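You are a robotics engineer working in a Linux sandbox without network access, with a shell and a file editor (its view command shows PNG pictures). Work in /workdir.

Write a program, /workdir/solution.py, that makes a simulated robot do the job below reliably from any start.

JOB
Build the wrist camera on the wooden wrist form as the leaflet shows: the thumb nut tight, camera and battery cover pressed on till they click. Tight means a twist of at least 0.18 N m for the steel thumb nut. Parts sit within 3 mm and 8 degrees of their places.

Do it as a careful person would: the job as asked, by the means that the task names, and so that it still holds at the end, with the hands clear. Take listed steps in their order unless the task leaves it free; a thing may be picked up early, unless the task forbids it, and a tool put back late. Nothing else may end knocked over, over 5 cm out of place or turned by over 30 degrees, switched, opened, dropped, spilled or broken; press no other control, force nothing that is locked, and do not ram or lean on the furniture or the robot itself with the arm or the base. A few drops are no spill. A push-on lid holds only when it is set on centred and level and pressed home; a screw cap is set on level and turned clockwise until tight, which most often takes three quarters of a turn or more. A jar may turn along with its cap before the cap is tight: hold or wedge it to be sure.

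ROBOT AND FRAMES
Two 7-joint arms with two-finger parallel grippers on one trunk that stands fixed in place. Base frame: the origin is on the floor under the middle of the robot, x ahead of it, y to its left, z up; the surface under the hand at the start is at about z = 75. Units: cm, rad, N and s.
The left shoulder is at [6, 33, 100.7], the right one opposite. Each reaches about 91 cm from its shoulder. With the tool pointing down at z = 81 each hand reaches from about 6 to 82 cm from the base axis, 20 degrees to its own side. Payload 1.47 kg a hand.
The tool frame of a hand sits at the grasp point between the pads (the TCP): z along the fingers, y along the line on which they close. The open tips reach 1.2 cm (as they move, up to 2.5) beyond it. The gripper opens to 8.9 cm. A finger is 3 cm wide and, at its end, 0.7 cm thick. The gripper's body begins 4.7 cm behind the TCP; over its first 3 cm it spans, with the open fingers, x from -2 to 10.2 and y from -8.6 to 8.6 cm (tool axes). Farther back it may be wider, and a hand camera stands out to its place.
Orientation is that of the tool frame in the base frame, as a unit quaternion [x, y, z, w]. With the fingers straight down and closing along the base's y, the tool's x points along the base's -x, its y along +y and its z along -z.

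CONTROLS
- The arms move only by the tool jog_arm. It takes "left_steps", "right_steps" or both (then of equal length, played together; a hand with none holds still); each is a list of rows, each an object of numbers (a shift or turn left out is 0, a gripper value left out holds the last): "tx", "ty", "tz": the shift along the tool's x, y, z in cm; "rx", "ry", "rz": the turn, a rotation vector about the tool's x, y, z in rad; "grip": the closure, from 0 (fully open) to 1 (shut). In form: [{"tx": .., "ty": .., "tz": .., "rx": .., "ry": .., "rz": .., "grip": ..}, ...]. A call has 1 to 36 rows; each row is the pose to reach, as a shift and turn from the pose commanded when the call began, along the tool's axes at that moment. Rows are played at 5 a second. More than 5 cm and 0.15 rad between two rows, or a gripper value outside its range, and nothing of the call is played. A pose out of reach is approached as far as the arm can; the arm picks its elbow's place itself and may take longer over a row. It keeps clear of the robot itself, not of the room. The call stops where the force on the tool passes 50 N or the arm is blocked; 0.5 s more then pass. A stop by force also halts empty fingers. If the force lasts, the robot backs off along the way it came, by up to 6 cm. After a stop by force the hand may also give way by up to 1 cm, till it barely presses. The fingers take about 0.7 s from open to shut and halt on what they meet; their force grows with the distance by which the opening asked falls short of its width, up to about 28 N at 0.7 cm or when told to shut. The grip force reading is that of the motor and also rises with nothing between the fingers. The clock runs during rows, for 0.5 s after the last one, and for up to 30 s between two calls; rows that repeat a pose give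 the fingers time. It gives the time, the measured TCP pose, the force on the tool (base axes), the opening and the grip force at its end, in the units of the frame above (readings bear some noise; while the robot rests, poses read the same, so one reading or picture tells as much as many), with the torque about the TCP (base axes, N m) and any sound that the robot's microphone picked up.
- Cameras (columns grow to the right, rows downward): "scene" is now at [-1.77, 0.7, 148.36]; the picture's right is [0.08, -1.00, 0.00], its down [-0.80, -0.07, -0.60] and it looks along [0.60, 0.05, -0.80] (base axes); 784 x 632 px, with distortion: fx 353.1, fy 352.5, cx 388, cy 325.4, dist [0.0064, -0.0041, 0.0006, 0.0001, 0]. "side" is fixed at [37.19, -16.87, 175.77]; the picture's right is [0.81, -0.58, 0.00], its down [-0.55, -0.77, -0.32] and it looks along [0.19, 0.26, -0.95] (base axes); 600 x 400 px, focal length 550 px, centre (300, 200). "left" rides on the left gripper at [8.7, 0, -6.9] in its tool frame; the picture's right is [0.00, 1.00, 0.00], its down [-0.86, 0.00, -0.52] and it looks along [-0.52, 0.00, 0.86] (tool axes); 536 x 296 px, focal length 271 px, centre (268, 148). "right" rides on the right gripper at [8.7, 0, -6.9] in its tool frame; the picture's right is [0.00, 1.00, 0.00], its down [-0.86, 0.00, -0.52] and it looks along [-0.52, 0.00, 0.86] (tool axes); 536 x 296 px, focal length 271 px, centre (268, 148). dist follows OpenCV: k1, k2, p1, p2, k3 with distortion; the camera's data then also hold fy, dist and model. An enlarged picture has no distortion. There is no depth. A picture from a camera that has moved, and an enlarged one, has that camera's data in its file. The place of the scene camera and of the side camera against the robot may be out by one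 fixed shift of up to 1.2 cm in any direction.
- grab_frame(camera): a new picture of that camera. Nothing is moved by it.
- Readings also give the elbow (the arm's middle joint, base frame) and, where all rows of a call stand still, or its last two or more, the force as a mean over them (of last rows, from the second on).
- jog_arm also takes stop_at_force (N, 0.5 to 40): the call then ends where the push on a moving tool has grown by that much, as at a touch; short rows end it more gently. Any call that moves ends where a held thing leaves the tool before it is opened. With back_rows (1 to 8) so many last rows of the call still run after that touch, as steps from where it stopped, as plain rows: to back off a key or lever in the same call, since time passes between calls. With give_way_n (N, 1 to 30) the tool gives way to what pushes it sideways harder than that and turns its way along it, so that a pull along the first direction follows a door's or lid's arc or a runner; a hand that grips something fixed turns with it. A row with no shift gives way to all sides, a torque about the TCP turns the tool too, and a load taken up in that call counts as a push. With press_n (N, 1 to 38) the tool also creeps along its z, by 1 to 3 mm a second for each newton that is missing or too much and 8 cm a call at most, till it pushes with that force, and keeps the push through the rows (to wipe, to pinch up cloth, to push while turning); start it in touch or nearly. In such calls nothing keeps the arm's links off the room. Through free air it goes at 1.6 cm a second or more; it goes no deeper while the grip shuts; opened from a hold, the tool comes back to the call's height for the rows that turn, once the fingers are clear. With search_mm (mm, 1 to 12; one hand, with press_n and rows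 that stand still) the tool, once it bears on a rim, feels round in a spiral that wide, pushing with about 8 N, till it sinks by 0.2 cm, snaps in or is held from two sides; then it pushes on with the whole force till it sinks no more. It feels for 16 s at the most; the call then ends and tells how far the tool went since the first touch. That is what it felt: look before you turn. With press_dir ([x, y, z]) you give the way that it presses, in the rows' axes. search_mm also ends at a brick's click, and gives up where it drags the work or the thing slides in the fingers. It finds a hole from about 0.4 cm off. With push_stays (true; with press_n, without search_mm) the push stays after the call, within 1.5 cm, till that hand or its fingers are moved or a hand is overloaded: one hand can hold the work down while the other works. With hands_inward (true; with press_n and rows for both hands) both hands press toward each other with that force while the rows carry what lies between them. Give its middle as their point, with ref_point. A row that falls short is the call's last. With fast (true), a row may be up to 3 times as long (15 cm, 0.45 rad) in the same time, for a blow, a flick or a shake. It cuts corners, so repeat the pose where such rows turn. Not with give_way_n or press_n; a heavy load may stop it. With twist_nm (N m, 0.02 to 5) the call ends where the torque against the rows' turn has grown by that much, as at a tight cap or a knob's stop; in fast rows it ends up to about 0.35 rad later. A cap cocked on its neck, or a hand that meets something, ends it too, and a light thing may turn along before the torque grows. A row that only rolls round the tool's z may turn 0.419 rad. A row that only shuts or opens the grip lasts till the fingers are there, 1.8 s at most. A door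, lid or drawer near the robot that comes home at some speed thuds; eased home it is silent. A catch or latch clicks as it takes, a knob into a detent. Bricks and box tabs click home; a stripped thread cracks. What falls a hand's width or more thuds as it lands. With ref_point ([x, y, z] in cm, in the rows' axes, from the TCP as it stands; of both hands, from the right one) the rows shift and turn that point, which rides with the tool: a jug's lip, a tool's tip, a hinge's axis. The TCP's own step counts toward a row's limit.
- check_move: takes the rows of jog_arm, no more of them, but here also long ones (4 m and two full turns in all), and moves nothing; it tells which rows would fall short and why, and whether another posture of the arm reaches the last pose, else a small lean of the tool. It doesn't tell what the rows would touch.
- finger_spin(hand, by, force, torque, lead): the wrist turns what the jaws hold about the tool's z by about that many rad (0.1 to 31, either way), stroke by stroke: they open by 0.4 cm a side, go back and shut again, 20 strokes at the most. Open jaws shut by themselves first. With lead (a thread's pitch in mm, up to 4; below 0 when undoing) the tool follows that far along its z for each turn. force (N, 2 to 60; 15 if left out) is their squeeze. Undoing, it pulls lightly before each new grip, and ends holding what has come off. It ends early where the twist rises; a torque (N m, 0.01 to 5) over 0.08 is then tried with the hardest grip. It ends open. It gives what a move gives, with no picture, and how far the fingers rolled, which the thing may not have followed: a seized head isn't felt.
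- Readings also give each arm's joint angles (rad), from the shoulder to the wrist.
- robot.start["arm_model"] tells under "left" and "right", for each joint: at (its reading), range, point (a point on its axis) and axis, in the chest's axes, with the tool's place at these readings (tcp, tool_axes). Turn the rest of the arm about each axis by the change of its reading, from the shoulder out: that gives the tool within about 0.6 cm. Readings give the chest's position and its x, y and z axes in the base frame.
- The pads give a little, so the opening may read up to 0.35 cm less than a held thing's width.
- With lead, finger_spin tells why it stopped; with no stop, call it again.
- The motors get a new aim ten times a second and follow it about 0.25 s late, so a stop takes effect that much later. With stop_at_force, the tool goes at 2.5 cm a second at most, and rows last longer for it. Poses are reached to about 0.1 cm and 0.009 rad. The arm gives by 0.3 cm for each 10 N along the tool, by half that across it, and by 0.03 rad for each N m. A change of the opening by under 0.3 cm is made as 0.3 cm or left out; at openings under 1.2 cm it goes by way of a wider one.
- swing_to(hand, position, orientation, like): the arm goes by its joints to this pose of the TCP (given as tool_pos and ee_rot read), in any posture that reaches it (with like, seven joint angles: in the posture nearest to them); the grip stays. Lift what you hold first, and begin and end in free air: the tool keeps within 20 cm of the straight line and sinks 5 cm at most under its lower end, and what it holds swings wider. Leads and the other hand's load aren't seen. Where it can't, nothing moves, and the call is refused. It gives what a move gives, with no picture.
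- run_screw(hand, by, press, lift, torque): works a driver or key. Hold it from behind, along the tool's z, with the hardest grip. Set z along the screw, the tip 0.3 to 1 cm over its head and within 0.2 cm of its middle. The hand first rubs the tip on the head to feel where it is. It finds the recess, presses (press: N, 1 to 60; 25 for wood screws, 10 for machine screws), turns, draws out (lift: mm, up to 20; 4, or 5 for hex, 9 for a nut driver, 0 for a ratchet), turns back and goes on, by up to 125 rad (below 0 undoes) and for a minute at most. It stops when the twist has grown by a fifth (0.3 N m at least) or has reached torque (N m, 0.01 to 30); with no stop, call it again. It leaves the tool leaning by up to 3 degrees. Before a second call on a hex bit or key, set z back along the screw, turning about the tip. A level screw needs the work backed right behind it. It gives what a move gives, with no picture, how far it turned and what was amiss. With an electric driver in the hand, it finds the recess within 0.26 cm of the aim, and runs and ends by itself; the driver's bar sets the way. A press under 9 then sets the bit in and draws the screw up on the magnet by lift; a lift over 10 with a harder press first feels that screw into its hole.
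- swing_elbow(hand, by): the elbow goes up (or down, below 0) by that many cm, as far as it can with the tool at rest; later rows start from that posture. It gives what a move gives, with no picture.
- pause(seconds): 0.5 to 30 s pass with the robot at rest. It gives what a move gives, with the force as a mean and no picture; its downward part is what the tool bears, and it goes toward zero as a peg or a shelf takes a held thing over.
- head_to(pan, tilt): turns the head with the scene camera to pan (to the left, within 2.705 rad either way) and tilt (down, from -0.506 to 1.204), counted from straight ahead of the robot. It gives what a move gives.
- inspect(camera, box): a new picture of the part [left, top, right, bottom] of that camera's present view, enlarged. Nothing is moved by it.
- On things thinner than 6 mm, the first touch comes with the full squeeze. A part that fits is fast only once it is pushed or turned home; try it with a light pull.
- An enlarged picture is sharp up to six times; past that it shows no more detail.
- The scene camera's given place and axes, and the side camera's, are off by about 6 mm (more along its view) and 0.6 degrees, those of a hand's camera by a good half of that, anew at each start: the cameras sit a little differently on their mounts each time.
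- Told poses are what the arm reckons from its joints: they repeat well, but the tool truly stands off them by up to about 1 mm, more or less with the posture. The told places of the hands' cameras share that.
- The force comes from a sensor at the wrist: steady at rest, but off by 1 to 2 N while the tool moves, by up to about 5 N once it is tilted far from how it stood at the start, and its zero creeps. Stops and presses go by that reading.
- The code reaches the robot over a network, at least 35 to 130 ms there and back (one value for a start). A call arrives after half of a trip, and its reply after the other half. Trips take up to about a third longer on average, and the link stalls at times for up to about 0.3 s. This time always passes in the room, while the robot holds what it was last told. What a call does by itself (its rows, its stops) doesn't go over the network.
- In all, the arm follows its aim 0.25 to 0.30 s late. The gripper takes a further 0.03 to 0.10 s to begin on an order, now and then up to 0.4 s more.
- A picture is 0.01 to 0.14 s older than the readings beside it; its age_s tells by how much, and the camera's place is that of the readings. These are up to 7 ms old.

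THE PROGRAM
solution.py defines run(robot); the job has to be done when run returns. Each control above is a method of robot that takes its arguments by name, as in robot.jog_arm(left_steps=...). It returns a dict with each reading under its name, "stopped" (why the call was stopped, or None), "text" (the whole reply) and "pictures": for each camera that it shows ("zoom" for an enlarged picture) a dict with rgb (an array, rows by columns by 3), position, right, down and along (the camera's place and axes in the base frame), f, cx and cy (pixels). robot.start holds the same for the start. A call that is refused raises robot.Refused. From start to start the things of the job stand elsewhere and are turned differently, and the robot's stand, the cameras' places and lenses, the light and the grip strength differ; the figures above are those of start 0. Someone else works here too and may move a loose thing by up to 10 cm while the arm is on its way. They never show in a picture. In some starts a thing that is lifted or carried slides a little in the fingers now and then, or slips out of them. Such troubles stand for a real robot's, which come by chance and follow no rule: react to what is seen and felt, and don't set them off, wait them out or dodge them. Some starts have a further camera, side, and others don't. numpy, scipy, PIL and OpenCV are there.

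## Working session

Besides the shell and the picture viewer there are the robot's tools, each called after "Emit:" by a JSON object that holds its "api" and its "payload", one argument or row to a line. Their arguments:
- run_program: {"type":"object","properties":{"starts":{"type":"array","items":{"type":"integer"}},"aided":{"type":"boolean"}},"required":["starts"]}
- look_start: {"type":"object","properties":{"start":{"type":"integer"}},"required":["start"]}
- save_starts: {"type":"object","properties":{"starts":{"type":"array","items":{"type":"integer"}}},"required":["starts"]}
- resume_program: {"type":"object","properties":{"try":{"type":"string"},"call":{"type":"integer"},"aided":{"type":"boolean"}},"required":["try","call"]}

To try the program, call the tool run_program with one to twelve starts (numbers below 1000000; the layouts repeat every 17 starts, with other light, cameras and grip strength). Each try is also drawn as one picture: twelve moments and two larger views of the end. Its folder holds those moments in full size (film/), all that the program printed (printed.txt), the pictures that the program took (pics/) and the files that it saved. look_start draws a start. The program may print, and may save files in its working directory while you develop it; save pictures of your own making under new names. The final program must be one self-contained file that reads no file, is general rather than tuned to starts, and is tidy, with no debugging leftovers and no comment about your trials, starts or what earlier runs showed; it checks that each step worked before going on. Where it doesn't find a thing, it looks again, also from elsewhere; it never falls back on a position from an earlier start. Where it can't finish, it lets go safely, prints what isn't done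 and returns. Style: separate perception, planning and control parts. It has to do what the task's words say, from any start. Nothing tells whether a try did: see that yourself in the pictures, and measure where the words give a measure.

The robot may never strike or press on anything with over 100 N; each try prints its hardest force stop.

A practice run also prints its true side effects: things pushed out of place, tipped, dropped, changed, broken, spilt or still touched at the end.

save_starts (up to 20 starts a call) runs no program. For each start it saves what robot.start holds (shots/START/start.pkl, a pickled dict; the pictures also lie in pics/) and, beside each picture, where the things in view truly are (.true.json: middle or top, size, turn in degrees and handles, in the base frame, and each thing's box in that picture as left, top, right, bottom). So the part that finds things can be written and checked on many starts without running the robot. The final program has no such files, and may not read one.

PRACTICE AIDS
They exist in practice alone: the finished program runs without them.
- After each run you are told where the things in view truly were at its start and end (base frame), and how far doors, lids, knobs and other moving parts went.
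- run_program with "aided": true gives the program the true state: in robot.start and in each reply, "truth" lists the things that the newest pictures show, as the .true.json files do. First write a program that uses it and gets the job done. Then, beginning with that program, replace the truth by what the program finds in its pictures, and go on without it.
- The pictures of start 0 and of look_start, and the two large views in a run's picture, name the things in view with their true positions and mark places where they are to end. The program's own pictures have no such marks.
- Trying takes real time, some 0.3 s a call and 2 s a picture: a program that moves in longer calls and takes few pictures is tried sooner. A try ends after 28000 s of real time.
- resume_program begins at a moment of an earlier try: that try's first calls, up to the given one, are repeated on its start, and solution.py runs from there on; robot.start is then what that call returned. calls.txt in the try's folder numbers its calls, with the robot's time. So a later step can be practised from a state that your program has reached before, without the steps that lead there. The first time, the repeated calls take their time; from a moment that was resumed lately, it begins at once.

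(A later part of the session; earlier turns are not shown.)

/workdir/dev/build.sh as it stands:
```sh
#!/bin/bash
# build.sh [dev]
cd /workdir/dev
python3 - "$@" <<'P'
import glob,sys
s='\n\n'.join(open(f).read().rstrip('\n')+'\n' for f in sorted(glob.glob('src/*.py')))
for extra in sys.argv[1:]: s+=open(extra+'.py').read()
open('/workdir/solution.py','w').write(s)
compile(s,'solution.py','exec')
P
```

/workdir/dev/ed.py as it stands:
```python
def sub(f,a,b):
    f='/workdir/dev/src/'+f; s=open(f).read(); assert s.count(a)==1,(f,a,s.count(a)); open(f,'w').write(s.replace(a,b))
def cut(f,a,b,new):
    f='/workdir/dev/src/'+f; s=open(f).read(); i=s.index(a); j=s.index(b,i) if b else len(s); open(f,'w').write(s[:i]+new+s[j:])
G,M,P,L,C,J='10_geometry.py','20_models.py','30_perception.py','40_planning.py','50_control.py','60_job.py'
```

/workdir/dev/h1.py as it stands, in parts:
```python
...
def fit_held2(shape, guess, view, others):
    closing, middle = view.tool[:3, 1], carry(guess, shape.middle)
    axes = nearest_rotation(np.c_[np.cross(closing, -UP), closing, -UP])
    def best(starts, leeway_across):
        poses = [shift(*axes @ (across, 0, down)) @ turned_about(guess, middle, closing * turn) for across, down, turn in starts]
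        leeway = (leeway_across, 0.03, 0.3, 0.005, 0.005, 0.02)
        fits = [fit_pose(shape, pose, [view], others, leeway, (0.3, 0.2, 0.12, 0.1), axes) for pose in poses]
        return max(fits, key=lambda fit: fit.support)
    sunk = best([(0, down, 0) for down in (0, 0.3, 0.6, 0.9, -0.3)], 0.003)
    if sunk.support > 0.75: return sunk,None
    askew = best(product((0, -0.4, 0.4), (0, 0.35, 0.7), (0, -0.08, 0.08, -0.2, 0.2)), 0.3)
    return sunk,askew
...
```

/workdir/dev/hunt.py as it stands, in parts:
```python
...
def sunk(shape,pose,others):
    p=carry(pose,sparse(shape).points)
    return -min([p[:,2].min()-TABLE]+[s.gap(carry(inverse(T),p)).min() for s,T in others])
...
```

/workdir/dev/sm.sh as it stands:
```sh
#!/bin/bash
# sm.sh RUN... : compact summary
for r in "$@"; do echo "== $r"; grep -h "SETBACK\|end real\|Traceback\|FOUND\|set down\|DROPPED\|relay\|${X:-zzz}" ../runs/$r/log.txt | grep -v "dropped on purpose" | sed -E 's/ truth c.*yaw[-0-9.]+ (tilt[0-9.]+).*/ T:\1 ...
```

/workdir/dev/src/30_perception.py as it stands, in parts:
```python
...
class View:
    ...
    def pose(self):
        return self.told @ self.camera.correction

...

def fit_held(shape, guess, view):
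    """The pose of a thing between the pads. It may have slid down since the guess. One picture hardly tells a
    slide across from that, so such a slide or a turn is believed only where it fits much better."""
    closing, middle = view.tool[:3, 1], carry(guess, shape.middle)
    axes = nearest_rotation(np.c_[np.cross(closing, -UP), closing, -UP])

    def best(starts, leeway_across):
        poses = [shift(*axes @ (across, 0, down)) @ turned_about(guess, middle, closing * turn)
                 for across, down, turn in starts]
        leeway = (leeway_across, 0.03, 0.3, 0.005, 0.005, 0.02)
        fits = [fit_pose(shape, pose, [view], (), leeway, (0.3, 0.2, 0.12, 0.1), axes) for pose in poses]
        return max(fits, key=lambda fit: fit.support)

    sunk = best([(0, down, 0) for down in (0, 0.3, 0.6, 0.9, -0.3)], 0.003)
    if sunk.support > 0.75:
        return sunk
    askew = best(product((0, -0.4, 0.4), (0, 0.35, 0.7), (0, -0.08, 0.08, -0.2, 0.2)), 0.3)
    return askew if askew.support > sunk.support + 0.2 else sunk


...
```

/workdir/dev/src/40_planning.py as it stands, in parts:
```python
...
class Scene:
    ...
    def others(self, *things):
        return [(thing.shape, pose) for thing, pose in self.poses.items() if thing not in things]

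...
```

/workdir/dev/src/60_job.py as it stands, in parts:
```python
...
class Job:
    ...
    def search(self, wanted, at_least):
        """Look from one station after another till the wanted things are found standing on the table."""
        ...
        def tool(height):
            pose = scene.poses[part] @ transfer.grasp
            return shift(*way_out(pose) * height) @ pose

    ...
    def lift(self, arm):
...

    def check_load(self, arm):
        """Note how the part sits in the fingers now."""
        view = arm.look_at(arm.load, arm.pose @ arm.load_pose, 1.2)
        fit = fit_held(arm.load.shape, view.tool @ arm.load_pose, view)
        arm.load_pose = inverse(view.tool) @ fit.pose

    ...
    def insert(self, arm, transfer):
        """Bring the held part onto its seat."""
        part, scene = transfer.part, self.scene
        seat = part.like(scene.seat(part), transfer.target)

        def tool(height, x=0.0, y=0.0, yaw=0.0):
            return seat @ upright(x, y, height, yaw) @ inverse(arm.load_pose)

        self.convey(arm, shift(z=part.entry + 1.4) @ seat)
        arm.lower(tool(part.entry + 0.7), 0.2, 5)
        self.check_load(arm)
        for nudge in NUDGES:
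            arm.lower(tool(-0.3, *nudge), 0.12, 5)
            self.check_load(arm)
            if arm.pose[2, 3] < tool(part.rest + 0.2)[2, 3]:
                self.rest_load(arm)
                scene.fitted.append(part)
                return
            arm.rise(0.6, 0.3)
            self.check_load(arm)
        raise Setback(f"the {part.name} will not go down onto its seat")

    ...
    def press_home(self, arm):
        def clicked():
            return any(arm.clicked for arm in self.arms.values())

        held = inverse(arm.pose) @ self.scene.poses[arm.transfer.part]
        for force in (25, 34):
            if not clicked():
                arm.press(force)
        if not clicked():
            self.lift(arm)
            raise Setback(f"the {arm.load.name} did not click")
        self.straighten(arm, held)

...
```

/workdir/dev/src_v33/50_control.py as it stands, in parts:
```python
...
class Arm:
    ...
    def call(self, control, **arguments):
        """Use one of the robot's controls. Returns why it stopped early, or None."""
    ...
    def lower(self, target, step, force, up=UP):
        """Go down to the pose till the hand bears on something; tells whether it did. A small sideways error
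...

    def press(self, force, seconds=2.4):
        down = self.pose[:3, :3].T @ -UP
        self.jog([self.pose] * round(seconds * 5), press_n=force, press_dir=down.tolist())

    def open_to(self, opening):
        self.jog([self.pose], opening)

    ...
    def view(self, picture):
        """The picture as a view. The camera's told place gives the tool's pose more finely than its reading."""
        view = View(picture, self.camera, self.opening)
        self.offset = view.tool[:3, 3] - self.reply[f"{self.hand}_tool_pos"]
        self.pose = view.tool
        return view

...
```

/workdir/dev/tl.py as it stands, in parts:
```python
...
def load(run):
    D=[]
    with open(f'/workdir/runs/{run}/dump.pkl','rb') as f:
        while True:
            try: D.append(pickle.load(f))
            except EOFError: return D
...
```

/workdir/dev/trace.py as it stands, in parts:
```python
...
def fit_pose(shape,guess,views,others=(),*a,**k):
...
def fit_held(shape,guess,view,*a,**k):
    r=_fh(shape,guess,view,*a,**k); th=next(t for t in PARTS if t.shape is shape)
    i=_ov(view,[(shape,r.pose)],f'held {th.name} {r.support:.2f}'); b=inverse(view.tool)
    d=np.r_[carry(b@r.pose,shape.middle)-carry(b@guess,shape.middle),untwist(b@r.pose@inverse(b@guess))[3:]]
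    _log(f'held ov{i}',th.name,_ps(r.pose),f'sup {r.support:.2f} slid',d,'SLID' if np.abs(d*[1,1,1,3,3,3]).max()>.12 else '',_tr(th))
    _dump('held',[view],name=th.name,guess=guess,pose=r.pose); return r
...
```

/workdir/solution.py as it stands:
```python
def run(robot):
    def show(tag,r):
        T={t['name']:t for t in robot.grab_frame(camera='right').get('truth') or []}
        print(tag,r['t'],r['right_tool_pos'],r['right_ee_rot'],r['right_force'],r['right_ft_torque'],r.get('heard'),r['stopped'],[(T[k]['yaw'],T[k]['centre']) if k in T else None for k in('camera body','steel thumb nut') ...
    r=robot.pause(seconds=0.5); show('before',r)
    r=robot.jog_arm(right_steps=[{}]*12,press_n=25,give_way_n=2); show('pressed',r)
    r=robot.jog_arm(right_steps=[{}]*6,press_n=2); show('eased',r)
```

```bash
cd /workdir/dev; python3 - <<'E'
from ed import *
cut(C,"    def press(self","    def open_to(",'''    def press(self, force, seconds=2.4):
        """Push straight down, giving way to the sides, since the arm splays under the load."""
        self.call("jog_arm", **{f"{self.hand}_steps": [{"tz": 0.0}] * round(seconds * 5)}, press_n=force,
                  press_dir=(-self.pose[2, :3]).tolist(), give_way_n=2)

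''')
sub(J,'''        if not clicked():
            self.lift(arm)
''','''        arm.press(2, 1.2)
        if not clicked():
            self.lift(arm)
''')
sub(P,'''def fit_held(shape, guess, view):''','''def fit_held(shape, guess, view, others, may_turn):''')
sub(P,'''fit_pose(shape, pose, [view], (), leeway, (0.3, 0.2, 0.12, 0.1), axes)''','''fit_pose(shape, pose, [view], others, leeway, (0.3, 0.2, 0.12, 0.1), axes)''')
sub(P,'''    if sunk.support > 0.75:''','''    if sunk.support > 0.75 or not may_turn:''')
sub(J,'''    def check_load(self, arm):''','''    def check_load(self, arm, may_turn=True):''')
sub(J,'''fit_held(arm.load.shape, view.tool @ arm.load_pose, view)''','''fit_held(arm.load.shape, view.tool @ arm.load_pose, view, self.scene.others(), may_turn)''')
sub(J,'''            arm.lower(tool(-0.3, *nudge), 0.12, 5)
            self.check_load(arm)''','''            arm.lower(tool(-0.3, *nudge), 0.12, 5)
            self.check_load(arm, may_turn=False)''')
E
./build.sh trace; grep -n "def press" -A5 /workdir/solution.py | head -30
```

```text
1684:    def press(self, force, seconds=2.4):
1685-        """Push straight down, giving way to the sides, since the arm splays under the load."""
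1686-        self.call("jog_arm", **{f"{self.hand}_steps": [{"tz": 0.0}] * round(seconds * 5)}, press_n=force,
1687-                  press_dir=(-self.pose[2, :3]).tolist(), give_way_n=2)
1688-
1689-    def open_to(self, opening):
--
2107:    def press_home(self, arm):
2108-        def clicked():
2109-            return any(arm.clicked for arm in self.arms.values())
2110-
2111-        held = inverse(arm.pose) @ self.scene.poses[arm.transfer.part]
2112-        for force in (25, 34):
```

Emit:
{"api": "run_program", "payload": {
  "starts": [53,54,55,56,57,58],
  "aided": true
}}

```text
start 53: the program ran to its end; ended at 801 s after 517 calls; force stops 0; side effects: none; picture: runs/035_start53/film.png
truly, at the start (base frame, cm): wrist cuff middle [69.2, 22.0, 79.4], turned -29.0 degrees; camera bracket middle [74.5, 7.0, 75.8], turned -81.0 degrees; marker block middle [70.2, 37.5, 76.6], turned -148.0 degrees; camera battery middle [48.3, 19.7, 76.3], turned -65.0 degrees; steel thumb nut middle [51.3, -11.0, 75.7], turned -169.0 degrees; camera body middle [61.4, -8.4, 76.7], turned -118.0 degrees; battery cover middle [63.9, -23.9, 75.8], turned -44.0 degrees; cooler fan middle [33.5, 65.0, 75.6], turned -100.0 degrees; memory stick middle [45.0, 65.9, 77.4], turned -90.0 degrees; drive card middle [45.0, 62.3, 77.1], turned 0.0 degrees; heat sink middle [33.5, 75.0, 76.0], turned -84.0 degrees; card holder middle [45.0, 68.5, 76.0], turned -90.0 degrees; black thumb nut middle [55.0, 63.5, 75.7], turned 90.0 degrees; black thumb nut middle [60.5, 63.5, 75.7], turned 90.0 degrees; main board middle [36.5, 90.0, 77.5], turned -90.0 degrees; computer chassis middle [53.5, 90.0, 79.3], turned -90.0 degrees
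truly, at the end (base frame, cm): wrist cuff middle [63.5, 7.0, 81.6], turned 91.0 degrees; camera bracket middle [63.5, 3.2, 82.0], turned -91.0 degrees; marker block middle [63.5, 7.0, 83.3], turned -91.0 degrees; camera battery middle [63.5, -0.2, 84.6], turned -91.0 degrees; steel thumb nut middle [63.5, 7.0, 85.6], turned 106.0 degrees; camera body middle [63.1, -0.2, 83.4], turned -91.0 degrees; battery cover middle [63.5, -0.2, 85.7], turned 89.0 degrees; drive card middle [45.0, 62.3, 77.1], turned 0.0 degrees; cooler fan middle [33.5, 65.0, 75.6], turned -100.0 degrees; memory stick middle [45.0, 65.9, 77.4], turned -90.0 degrees
Setback: the battery cover slipped out of the fingers.
The wrist camera is built.

start 54: the program ran to its end; ended at 845 s after 574 calls; force stops 0; side effects: none; picture: runs/035_start54/film.png
truly, at the start (base frame, cm): wrist cuff middle [71.9, 6.1, 79.4], turned -178.0 degrees; camera bracket middle [77.5, 22.7, 75.8], turned 39.0 degrees; marker block middle [65.2, 21.4, 76.6], turned -171.0 degrees; camera battery middle [51.3, -14.7, 76.3], turned 160.0 degrees; steel thumb nut middle [55.3, -4.0, 75.7], turned -117.0 degrees; camera body middle [75.9, -11.7, 76.7], turned -108.0 degrees; battery cover middle [70.7, -24.6, 75.8], turned -146.0 degrees
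truly, at the end (base frame, cm): wrist cuff middle [63.5, -3.0, 81.6], turned 91.0 degrees; camera bracket middle [63.5, -6.7, 82.0], turned -90.0 degrees; marker block middle [63.5, -3.0, 83.3], turned 90.0 degrees; camera battery middle [63.4, -10.2, 84.6], turned 90.0 degrees; steel thumb nut middle [63.5, -3.0, 85.6], turned 157.0 degrees; camera body middle [63.1, -10.2, 83.4], turned -90.0 degrees; battery cover middle [63.4, -10.2, 85.7], turned 90.0 degrees; cooler fan middle [33.5, 55.0, 75.6], turned -100.0 degrees; drive card middle [45.0, 52.3, 77.1], turned 0.0 degrees; memory stick middle [45.0, 55.9, 77.4], turned -90.0 degrees; card holder middle [45.0, 58.5, 76.0], turned -90.0 degrees; heat sink middle [33.5, 65.0, 76.0], turned -84.0 degrees; black thumb nut middle [55.0, 53.5, 75.7], turned 90.0 degrees
Setback: the camera bracket slipped out of the fingers.
Setback: the battery cover slipped out of the fingers.
The wrist camera is built.

start 55: the program ran to its end; ended at 824 s after 541 calls; force stops 0; side effects: none; picture: runs/035_start55/film.png
truly, at the start (base frame, cm): wrist cuff middle [51.1, -0.5, 79.4], turned -153.0 degrees; camera bracket middle [68.8, 13.7, 75.8], turned -91.0 degrees; marker block middle [59.1, 11.7, 76.6], turned -50.0 degrees; camera battery middle [44.1, -28.7, 76.3], turned -122.0 degrees; steel thumb nut middle [66.0, -32.1, 75.7], turned -49.0 degrees; camera body middle [63.0, 1.2, 76.7], turned 138.0 degrees; battery cover middle [43.9, -15.4, 75.8], turned -81.0 degrees
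truly, at the end (base frame, cm): wrist cuff middle [63.5, -8.0, 81.6], turned -89.0 degrees; camera bracket middle [63.4, -11.7, 82.0], turned -90.0 degrees; marker block middle [63.4, -8.0, 83.3], turned -90.0 degrees; camera battery middle [63.5, -15.1, 84.6], turned 90.0 degrees; steel thumb nut middle [63.5, -8.0, 85.6], turned 45.0 degrees; camera body middle [63.1, -15.1, 83.4], turned -90.0 degrees; battery cover middle [63.5, -15.1, 85.7], turned -90.0 degrees; cooler fan middle [33.5, 50.0, 75.6], turned -100.0 degrees; drive card middle [45.0, 47.3, 77.1], turned 0.0 degrees; memory stick middle [45.0, 50.9, 77.4], turned -90.0 degrees; card holder middle [45.0, 53.5, 76.0], turned -90.0 degrees; heat sink middle [33.5, 60.0, 76.0], turned -84.0 degrees; black thumb nut middle [55.0, 48.5, 75.7], turned 90.0 degrees; black thumb nut middle [60.5, 48.5, 75.7], turned 90.0 degrees
Setback: the thumb nut slipped out of the fingers.
Setback: the camera body slipped out of the fingers.
The wrist camera is built.

start 56: the program ran to its end; ended at 794 s after 517 calls; force stops 0; side effects: none; picture: runs/035_start56/film.png
truly, at the start (base frame, cm): wrist cuff middle [59.2, 27.0, 79.4], turned -73.0 degrees; camera bracket middle [49.1, 14.8, 75.8], turned -137.0 degrees; marker block middle [74.4, 35.1, 76.6], turned 129.0 degrees; camera battery middle [61.6, 19.0, 76.3], turned 100.0 degrees; steel thumb nut middle [47.6, 2.6, 75.7], turned 28.0 degrees; camera body middle [49.7, -22.5, 76.7], turned 168.0 degrees; battery cover middle [59.5, -22.9, 75.8], turned 13.0 degrees; cooler fan middle [33.5, 65.0, 75.6], turned -100.0 degrees; memory stick middle [45.0, 65.9, 77.4], turned -90.0 degrees; drive card middle [45.0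, 62.3, 77.1], turned 0.0 degrees; heat sink middle [33.5, 75.0, 76.0], turned -84.0 degrees; card holder middle [45.0, 68.5, 76.0], turned -90.0 degrees; black thumb nut middle [55.0, 63.5, 75.7], turned 90.0 degrees; main board middle [36.5, 90.0, 77.5], turned -90.0 degrees; black thumb nut middle [60.5, 63.5, 75.7], turned 90.0 degrees
truly, at the end (base frame, cm): wrist cuff middle [63.4, 7.0, 81.6], turned -90.0 degrees; camera bracket middle [63.5, 3.2, 82.0], turned -89.0 degrees; marker block middle [63.5, 7.0, 83.3], turned 91.0 degrees; camera battery middle [63.6, -0.2, 84.6], turned -90.0 degrees; steel thumb nut middle [63.4, 7.0, 85.6], turned -2.0 degrees; camera body middle [63.2, -0.2, 83.4], turned -90.0 degrees; battery cover middle [63.6, -0.2, 85.7], turned 90.0 degrees; drive card middle [45.0, 62.3, 77.1], turned 0.0 degrees; cooler fan middle [33.5, 65.0, 75.6], turned -100.0 degrees; memory stick middle [45.0, 65.9, 77.4], turned -90.0 degrees; card holder middle [45.0, 68.5, 76.0], turned -90.0 degrees
Setback: the camera body slipped out of the fingers.
Setback: the battery no longer lies where it did.
The wrist camera is built.

start 57: the program ran to its end; ended at 602 s after 452 calls; force stops 0; side effects: none; picture: runs/035_start57/film.png
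truly, at the start (base frame, cm): wrist cuff middle [71.5, -20.9, 79.4], turned 141.0 degrees; camera bracket middle [43.0, 4.7, 75.8], turned -129.0 degrees; marker block middle [49.2, 15.8, 76.6], turned -179.0 degrees; camera battery middle [52.1, -28.7, 76.3], turned -92.0 degrees; steel thumb nut middle [71.9, -31.6, 75.7], turned 101.0 degrees; camera body middle [48.1, -8.5, 76.7], turned 83.0 degrees; battery cover middle [56.8, -17.4, 75.8], turned -58.0 degrees; charging box lid middle [62.5, -44.5, 76.7], turned 0.0 degrees
truly, at the end (base frame, cm): wrist cuff middle [58.4, -3.0, 81.6], turned 90.0 degrees; camera bracket middle [58.4, -6.8, 82.0], turned -91.0 degrees; marker block middle [58.5, -3.0, 83.3], turned 89.0 degrees; camera battery middle [58.4, -10.3, 84.6], turned 89.0 degrees; steel thumb nut middle [58.4, -3.0, 85.6], turned -138.0 degrees; camera body middle [58.0, -10.2, 83.4], turned -91.0 degrees; battery cover middle [58.4, -10.2, 85.7], turned 89.0 degrees; drive card middle [40.0, 52.3, 77.1], turned 0.0 degrees; cooler fan middle [28.5, 55.0, 75.6], turned -100.0 degrees; memory stick middle [40.0, 55.9, 77.4], turned -90.0 degrees; card holder middle [40.0, 58.5, 76.0], turned -90.0 degrees; black thumb nut middle [50.0, 53.5, 75.7], turned 90.0 degrees; heat sink middle [28.5, 65.0, 76.0], turned -84.0 degrees; black thumb nut middle [55.5, 53.5, 75.7], turned 90.0 degrees; charging box lid middle [62.5, -44.5, 76.7], turned 0.0 degrees
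The wrist camera is built.

start 58: the program ran to its end; ended at 1355 s after 826 calls; force stops 0; side effects: none; picture: runs/035_start58/film.png
truly, at the start (base frame, cm): wrist cuff middle [52.0, -1.2, 79.4], turned -90.0 degrees; camera bracket middle [55.4, 13.1, 75.8], turned 160.0 degrees; marker block middle [66.1, 21.4, 76.6], turned 177.0 degrees; camera battery middle [59.4, -16.8, 76.3], turned -141.0 degrees; steel thumb nut middle [57.9, -1.2, 75.7], turned -30.0 degrees; camera body middle [75.5, 13.2, 76.7], turned -1.0 degrees; battery cover middle [58.7, -24.4, 75.8], turned 122.0 degrees; drive card middle [50.0, 57.3, 77.1], turned 0.0 degrees
truly, at the end (base frame, cm): wrist cuff middle [68.4, 2.0, 81.6], turned 90.0 degrees; camera bracket middle [68.4, -1.8, 82.0], turned -90.0 degrees; marker block middle [68.4, 2.0, 83.3], turned 91.0 degrees; camera battery middle [68.5, -5.2, 84.6], turned 90.0 degrees; steel thumb nut middle [68.4, 2.0, 85.6], turned -159.0 degrees; camera body middle [68.1, -5.2, 83.4], turned -90.0 degrees; battery cover middle [68.5, -5.2, 85.7], turned 90.0 degrees; cooler fan middle [38.5, 60.0, 75.6], turned -100.0 degrees; drive card middle [50.0, 57.3, 77.1], turned 0.0 degrees; memory stick middle [50.0, 60.9, 77.4], turned -90.0 degrees; card holder middle [50.0, 63.5, 76.0], turned -90.0 degrees; heat sink middle [38.5, 70.0, 76.0], turned -84.0 degrees
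Setback: the camera bracket slipped out of the fingers.
Setback: the marker block no longer lies where it did.
Setback: the thumb nut slipped out of the fingers.
Setback: the camera body slipped out of the fingers.
Setback: the camera body slipped out of the fingers.
Setback: the battery slipped out of the fingers.
Setback: the battery slipped out of the fingers.
The wrist camera is built.
```

```bash
cd /workdir/dev; for s in 53 54 55 56 57 58; do r=035_start$s; echo == $r; grep -h "straighten\|stop_at_force': 7\|press_n" ../runs/$r/log.txt | sed -E "s/ q \[[^]]*\]//; s/'press_dir[^}]*//; s/ tilt[0-9] z\[[^]]*\]//g; s/jog_arm //" | cut -c1-170; done; ./sm.sh 035_start58
```

```text
== 035_start53
[ 387  563.1]    right 12 {'press_n': 25, } -> [63.38, -0.17, 86.05] w 4.0 F [-1.3, -1.2, 24.1] M [-0.05, 0.07, 0.01] ['heard: snap'] 
[ 388  565.0]    right 6 {'press_n': 2, } -> [63.12, -0.28, 86.08] w 4.0 F [2.6, 1.3, 2.9] M [-0.01, 0.04, -0.05] [] 
[ 388  565.0] straighten begins aside -0.36  truth c[62.8, -0.2, 83.5] yaw-93.0 nut  truth c[63.4, 7.0, 85.7] yaw105.0
[ 389  567.4]    right 8 {'stop_at_force': 7} -> [63.45, -0.24, 86.06] w 4.0 F [1.1, 3.2, 2.2] M [-0.06, -0.03, -0.59] [] 
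[ 389  567.4] straighten ends aside -0.06  truth c[63.1, -0.2, 83.4] yaw-91.0
[ 507  786.2]    right 12 {'press_n': 25, } -> [63.38, -0.18, 87.91] w 4.0 F [-1.5, -1.9, 24.6] M [0.02, 0.03, 0.03] ['heard: snap'] 
[ 508  788.1]    right 6 {'press_n': 2, } -> [63.2, -0.26, 87.9] w 4.0 F [1.5, 1.2, 3.5] M [-0.01, 0.08, -0.05] [] 
[ 508  788.1] straighten begins aside -0.3  truth c[63.3, -0.2, 85.7] yaw88.0 nut  truth c[63.4, 7.0, 85.7] yaw105.0
[ 509  790.2]    right 7 {'stop_at_force': 7} -> [63.43, -0.22, 87.93] w 4.0 F [-2.5, 1.0, 3.9] M [-0.04, 0.09, -0.65] [] 
[ 509  790.2] straighten ends aside -0.08  truth c[63.5, -0.2, 85.7] yaw89.0
== 035_start54
[ 445  646.5]    right 12 {'press_n': 25, } -> [63.38, -10.17, 85.71] w 4.0 F [-1.4, -0.2, 24.3] M [-0.02, 0.04, 0.0] ['heard: snap'] 
[ 446  648.3]    right 6 {'press_n': 2, } -> [63.16, -10.22, 85.72] w 4.0 F [1.2, 0.9, 3.4] M [0.01, 0.11, -0.03] [] 
[ 446  648.3] straighten begins aside -0.21  truth c[62.8, -10.2, 83.4] yaw-92.0 nut  truth c[63.4, -3.0, 85.6] yaw155.0
[ 447  649.9]    right 5 {'stop_at_force': 7} -> [63.35, -10.22, 85.72] w 4.0 F [0.6, -0.1, 3.6] M [0.03, 0.05, -0.21] [] 
[ 447  649.9] straighten ends aside -0.03  truth c[62.9, -10.2, 83.4] yaw-91.0
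[ 564  831.0]    right 12 {'press_n': 25, } -> [63.45, -10.27, 87.75] w 5.59 F [-0.8, -0.1, 23.6] M [0.02, 0.0, 0.0] ['heard: snap'] 
[ 565  832.8]    right 6 {'press_n': 2, } -> [63.16, -10.34, 87.76] w 5.59 F [2.2, 1.2, 3.0] M [0.0, -0.12, -0.1] [] 
[ 565  832.8] straighten begins aside -0.31  truth c[63.2, -10.2, 85.7] yaw88.0 nut  truth c[63.4, -3.1, 85.7] yaw156.0
[ 566  834.8]    right 7 {'stop_at_force': 7} -> [63.43, -10.27, 87.77] w 5.59 F [-1.1, 1.1, 4.2] M [-0.07, -0.07, -0.49] [] 
[ 566  834.8] straighten ends aside -0.05  truth c[63.5, -10.2, 85.7] yaw90.0
== 035_start55
[ 460  709.7]    right 12 {'press_n': 25, } -> [63.49, -15.09, 85.71] w 4.0 F [-2.7, 0.2, 24.7] M [-0.05, -0.12, 0.03] ['heard: snap'] 
[ 461  711.6]    right 6 {'press_n': 2, } -> [63.28, -15.14, 85.72] w 4.0 F [1.1, 0.1, 2.9] M [-0.05, -0.14, 0.01] [] 
[ 461  711.6] straighten begins aside -0.25  truth c[62.8, -15.2, 83.4] yaw-92.0 nut  truth c[63.4, -8.0, 85.6] yaw43.0
[ 462  713.4]    right 6 {'stop_at_force': 7} -> [63.47, -15.13, 85.72] w 4.0 F [0.5, 0.6, 3.3] M [-0.04, -0.2, -0.26] [] 
[ 462  713.4] straighten ends aside -0.06  truth c[63.0, -15.2, 83.4] yaw-90.0
[ 531  807.7]    right 12 {'press_n': 25, } -> [63.51, -15.14, 87.53] w 5.6 F [-2.0, -0.8, 24.6] M [-0.04, -0.05, 0.03] ['heard: snap'] 
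[ 532  809.5]    right 6 {'press_n': 2, } -> [63.24, -15.2, 87.52] w 5.6 F [1.4, 1.0, 3.0] M [-0.06, -0.08, -0.04] [] 
[ 532  809.5] straighten begins aside -0.27  truth c[63.2, -15.2, 85.7] yaw-91.0 nut  truth c[63.4, -8.0, 85.6] yaw44.0
[ 533  811.4]    right 6 {'stop_at_force': 7} -> [63.47, -15.16, 87.52] w 5.6 F [0.2, 1.6, 3.4] M [-0.09, -0.18, -0.36] [] 
[ 533  811.4] straighten ends aside -0.05  truth c[63.5, -15.2, 85.7] yaw-90.0
== 035_start56
[ 397  596.2]    right 12 {'press_n': 25, } -> [63.54, -0.16, 85.61] w 4.0 F [-1.6, -1.0, 24.1] M [-0.19, -0.01, -0.12] ['heard: snap'] 
[ 398  598.1]    right 6 {'press_n': 2, } -> [63.4, -0.23, 85.64] w 4.0 F [2.5, 2.2, 1.6] M [0.01, -0.2, -0.04] [] 
[ 398  598.1] straighten begins aside -0.16  truth c[63.1, -0.2, 83.4] yaw-90.0 nut  truth c[63.4, 6.9, 85.6] yaw-3.0
[ 399  599.6]    right 4 {'stop_at_force': 7} -> [63.49, -0.25, 85.63] w 4.0 F [1.5, 2.4, 2.4] M [-0.16, -0.13, -0.37] [] 
[ 399  599.6] straighten ends aside -0.07  truth c[63.2, -0.2, 83.4] yaw-90.0
[ 507  779.1]    right 12 {'press_n': 25, } -> [63.58, -0.2, 87.69] w 4.0 F [-0.6, 0.9, 24.9] M [-0.19, 0.01, 0.01] ['heard: snap'] 
[ 508  781.0]    right 6 {'press_n': 2, } -> [63.38, -0.28, 87.72] w 4.0 F [1.1, 1.9, 3.1] M [-0.12, 0.0, -0.04] [] 
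[ 508  781.0] straighten begins aside -0.11  truth c[63.5, -0.2, 85.7] yaw90.0 nut  truth c[63.4, 6.9, 85.6] yaw-3.0
[ 509  782.4]    right 3 {'stop_at_force': 7} -> [63.43, -0.27, 87.72] w 4.0 F [-0.9, 1.8, 3.6] M [-0.2, -0.02, -0.19] [] 
[ 509  782.4] straighten ends aside -0.06  truth c[63.5, -0.2, 85.7] yaw90.0
== 035_start57
[ 373  494.5]    right 12 {'press_n': 25, } -> [58.56, -10.19, 85.65] w 4.01 F [-0.5, -0.5, 22.5] M [-0.11, -0.03, 0.05] ['heard: snap'] 
[ 374  496.3]    right 6 {'press_n': 2, } -> [58.36, -10.27, 85.64] w 4.01 F [1.5, 1.4, 3.4] M [-0.07, -0.04, -0.05] [] 
[ 374  496.3] straighten begins aside -0.07  truth c[58.0, -10.2, 83.4] yaw-91.0 nut  truth c[58.4, -3.0, 85.7] yaw-139.0
[ 374  496.3] straighten ends aside -0.07  truth c[58.0, -10.2, 83.4] yaw-91.0
[ 443  590.1]    right 12 {'press_n': 25, } -> [58.51, -9.26, 87.54] w 5.59 F [-1.3, -0.2, 24.3] M [-0.06, 0.0, 0.02] ['heard: snap'] 
[ 444  592.0]    right 6 {'press_n': 2, } -> [58.38, -9.31, 87.54] w 5.59 F [1.7, 2.5, 2.5] M [-0.05, -0.13, -0.02] [] 
[ 444  592.0] straighten begins aside -0.07  truth c[58.4, -10.2, 85.7] yaw89.0 nut  truth c[58.4, -3.0, 85.6] yaw-138.0
[ 444  592.0] straighten ends aside -0.07  truth c[58.4, -10.2, 85.7] yaw89.0
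== 035_start58
[ 614 1034.6]    right 12 {'press_n': 25, } -> [68.49, -5.15, 85.68] w 4.0 F [-0.3, -0.9, 23.3] M [0.12, 0.0, 0.02] ['heard: snap'] 
[ 615 1036.4]    right 6 {'press_n': 2, } -> [68.36, -5.2, 85.68] w 4.0 F [2.7, 0.8, 1.9] M [0.18, -0.16, -0.07] [] 
[ 615 1036.4] straighten begins aside 0.01  truth c[68.0, -5.2, 83.4] yaw-91.0 nut  truth c[68.4, 2.0, 85.6] yaw-160.0
[ 615 1036.4] straighten ends aside 0.01  truth c[68.0, -5.2, 83.4] yaw-91.0
[ 815 1341.0]    right 12 {'press_n': 25, } -> [68.44, -5.09, 87.5] w 5.6 F [-1.1, 0.2, 24.6] M [0.07, 0.03, -0.01] ['heard: snap'] 
[ 816 1342.8]    right 6 {'press_n': 2, } -> [68.28, -5.12, 87.54] w 5.6 F [3.0, 2.1, 2.1] M [0.06, -0.22, -0.03] [] 
[ 816 1342.8] straighten begins aside -0.17  truth c[68.3, -5.2, 85.7] yaw89.0 nut  truth c[68.4, 2.0, 85.6] yaw-161.0
[ 817 1344.2]    right 4 {'stop_at_force': 7} -> [68.35, -5.16, 87.52] w 5.6 F [0.6, 1.8, 3.1] M [0.1, -0.09, -0.13] [] 
[ 818 1345.3]    right 3 {'stop_at_force': 7} -> [68.42, -5.16, 87.51] w 5.6 F [0.8, 2.4, 3.1] M [0.01, -0.05, -0.33] [] 
[ 818 1345.3] straighten ends aside -0.02  truth c[68.5, -5.2, 85.7] yaw90.0
== 035_start58
136 !! the bracket slipped;163 FOUND bracket (50,20,75 t0) T0;211 !! the marker block no longer lies where it did;235 FOUND marker block (63,27,75 t0) T0;289 !! the nut slipped;316 FOUND nut (57,-1,75 t0) T0;447 PICK body left 0 relay (54,14,75 t0) lean -10 > -10;467 set down body (54,14,75 t0) T0;490 !! the body slipped;517 FOUND body (62,17,75 t0) T0;517 PICK body left 0 relay (54,9,75 t0) lean 0 > 0;536 set down body (54,9,75 t0) T0;559 !! the body slipped;586 FOUND body (56,6,75 t0) T0;640 !! the battery slipped;666 FOUND battery (60,-15,76 t90) T90;666 PICK battery right 1 relay (60,-13,76 t90) lean -0 > 0;685 set down battery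 (59,-13,76 t90) T90;685 PICK battery right 1 relay (60,-15,75 t0) lean -19 > 71;704 set down battery (60,-15,75 t0) T0;726 !! the battery slipped;752 FOUND battery (55,-15,75 t0) T0;826 end real 845 cuff T:tilt0
```

```bash
cd /workdir/dev; cp -r src src_v35; ./build.sh; cat > lint.py <<'E'
import ast,re,collections
s=open('/workdir/solution.py').read(); t=ast.parse(s)
words=collections.Counter(re.findall(r'[A-Za-z_]\w*',re.sub(r'""".*?"""|#.*','',s,flags=0)))
names=set()
for n in ast.walk(t):
    if isinstance(n,(ast.FunctionDef,ast.ClassDef)): names.add(n.name)
    elif isinstance(n,ast.Name) and isinstance(n.ctx,ast.Store): names.add(n.id)
    elif isinstance(n,ast.Attribute) and isinstance(n.ctx,ast.Store): names.add(n.attr)
    elif isinstance(n,ast.alias): names.add((n.asname or n.name).split('.')[0])
loads=collections.Counter([n.id for n in ast.walk(t) if isinstance(n,ast.Name) and isinstance(n.ctx,ast.Load)]+[n.attr for n in ast.walk(t) if isinstance(n,ast.Attribute) and isinstance(n.ctx,ast.Load)])
print('never loaded:',sorted(n for n in names if not loads[n]))
for f in ast.walk(t):
    if isinstance(f,ast.FunctionDef):
        st={n.id for n in ast.walk(f) if isinstance(n,ast.Name) and isinstance(n.ctx,ast.Store)}|{a.arg for a in f.args.args}
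        ld={n.id for n in ast.walk(f) if isinstance(n,ast.Name) and isinstance(n.ctx,ast.Load)}
        if st-ld-{'_','self'}: print('unused in',f.name,st-ld-{'_','self'})
import builtins
glob_=names|set(dir(builtins))|{a.arg for f in ast.walk(t) if isinstance(f,(ast.FunctionDef,ast.Lambda)) for a in f.args.args+[x for x in (f.args.vararg,f.args.kwarg) if x]}|{h.name for h in ast.walk(t) if isinstance(h,ast.ExceptHandler)}
print('undefined:',{n.id for n in ast.walk(t) if isinstance(n,ast.Name)}-glob_)
L=s.split('\n'); print(len(L),'lines; longest',max(map(len,L)),[i+1 for i,l in enumerate(L) if len(l)>120].__len__(),'over 120')
print([ (i+1,l) for i,l in enumerate(L) if re.search(r'truth|open\(|pickle|debug|TODO|start \d',l)])
E
python3 lint.py
```

```text
never loaded: ['_', '__init__']
unused in put_aside {'cost'}
undefined: set()
2228 lines; longest 129 24 over 120
[]
```

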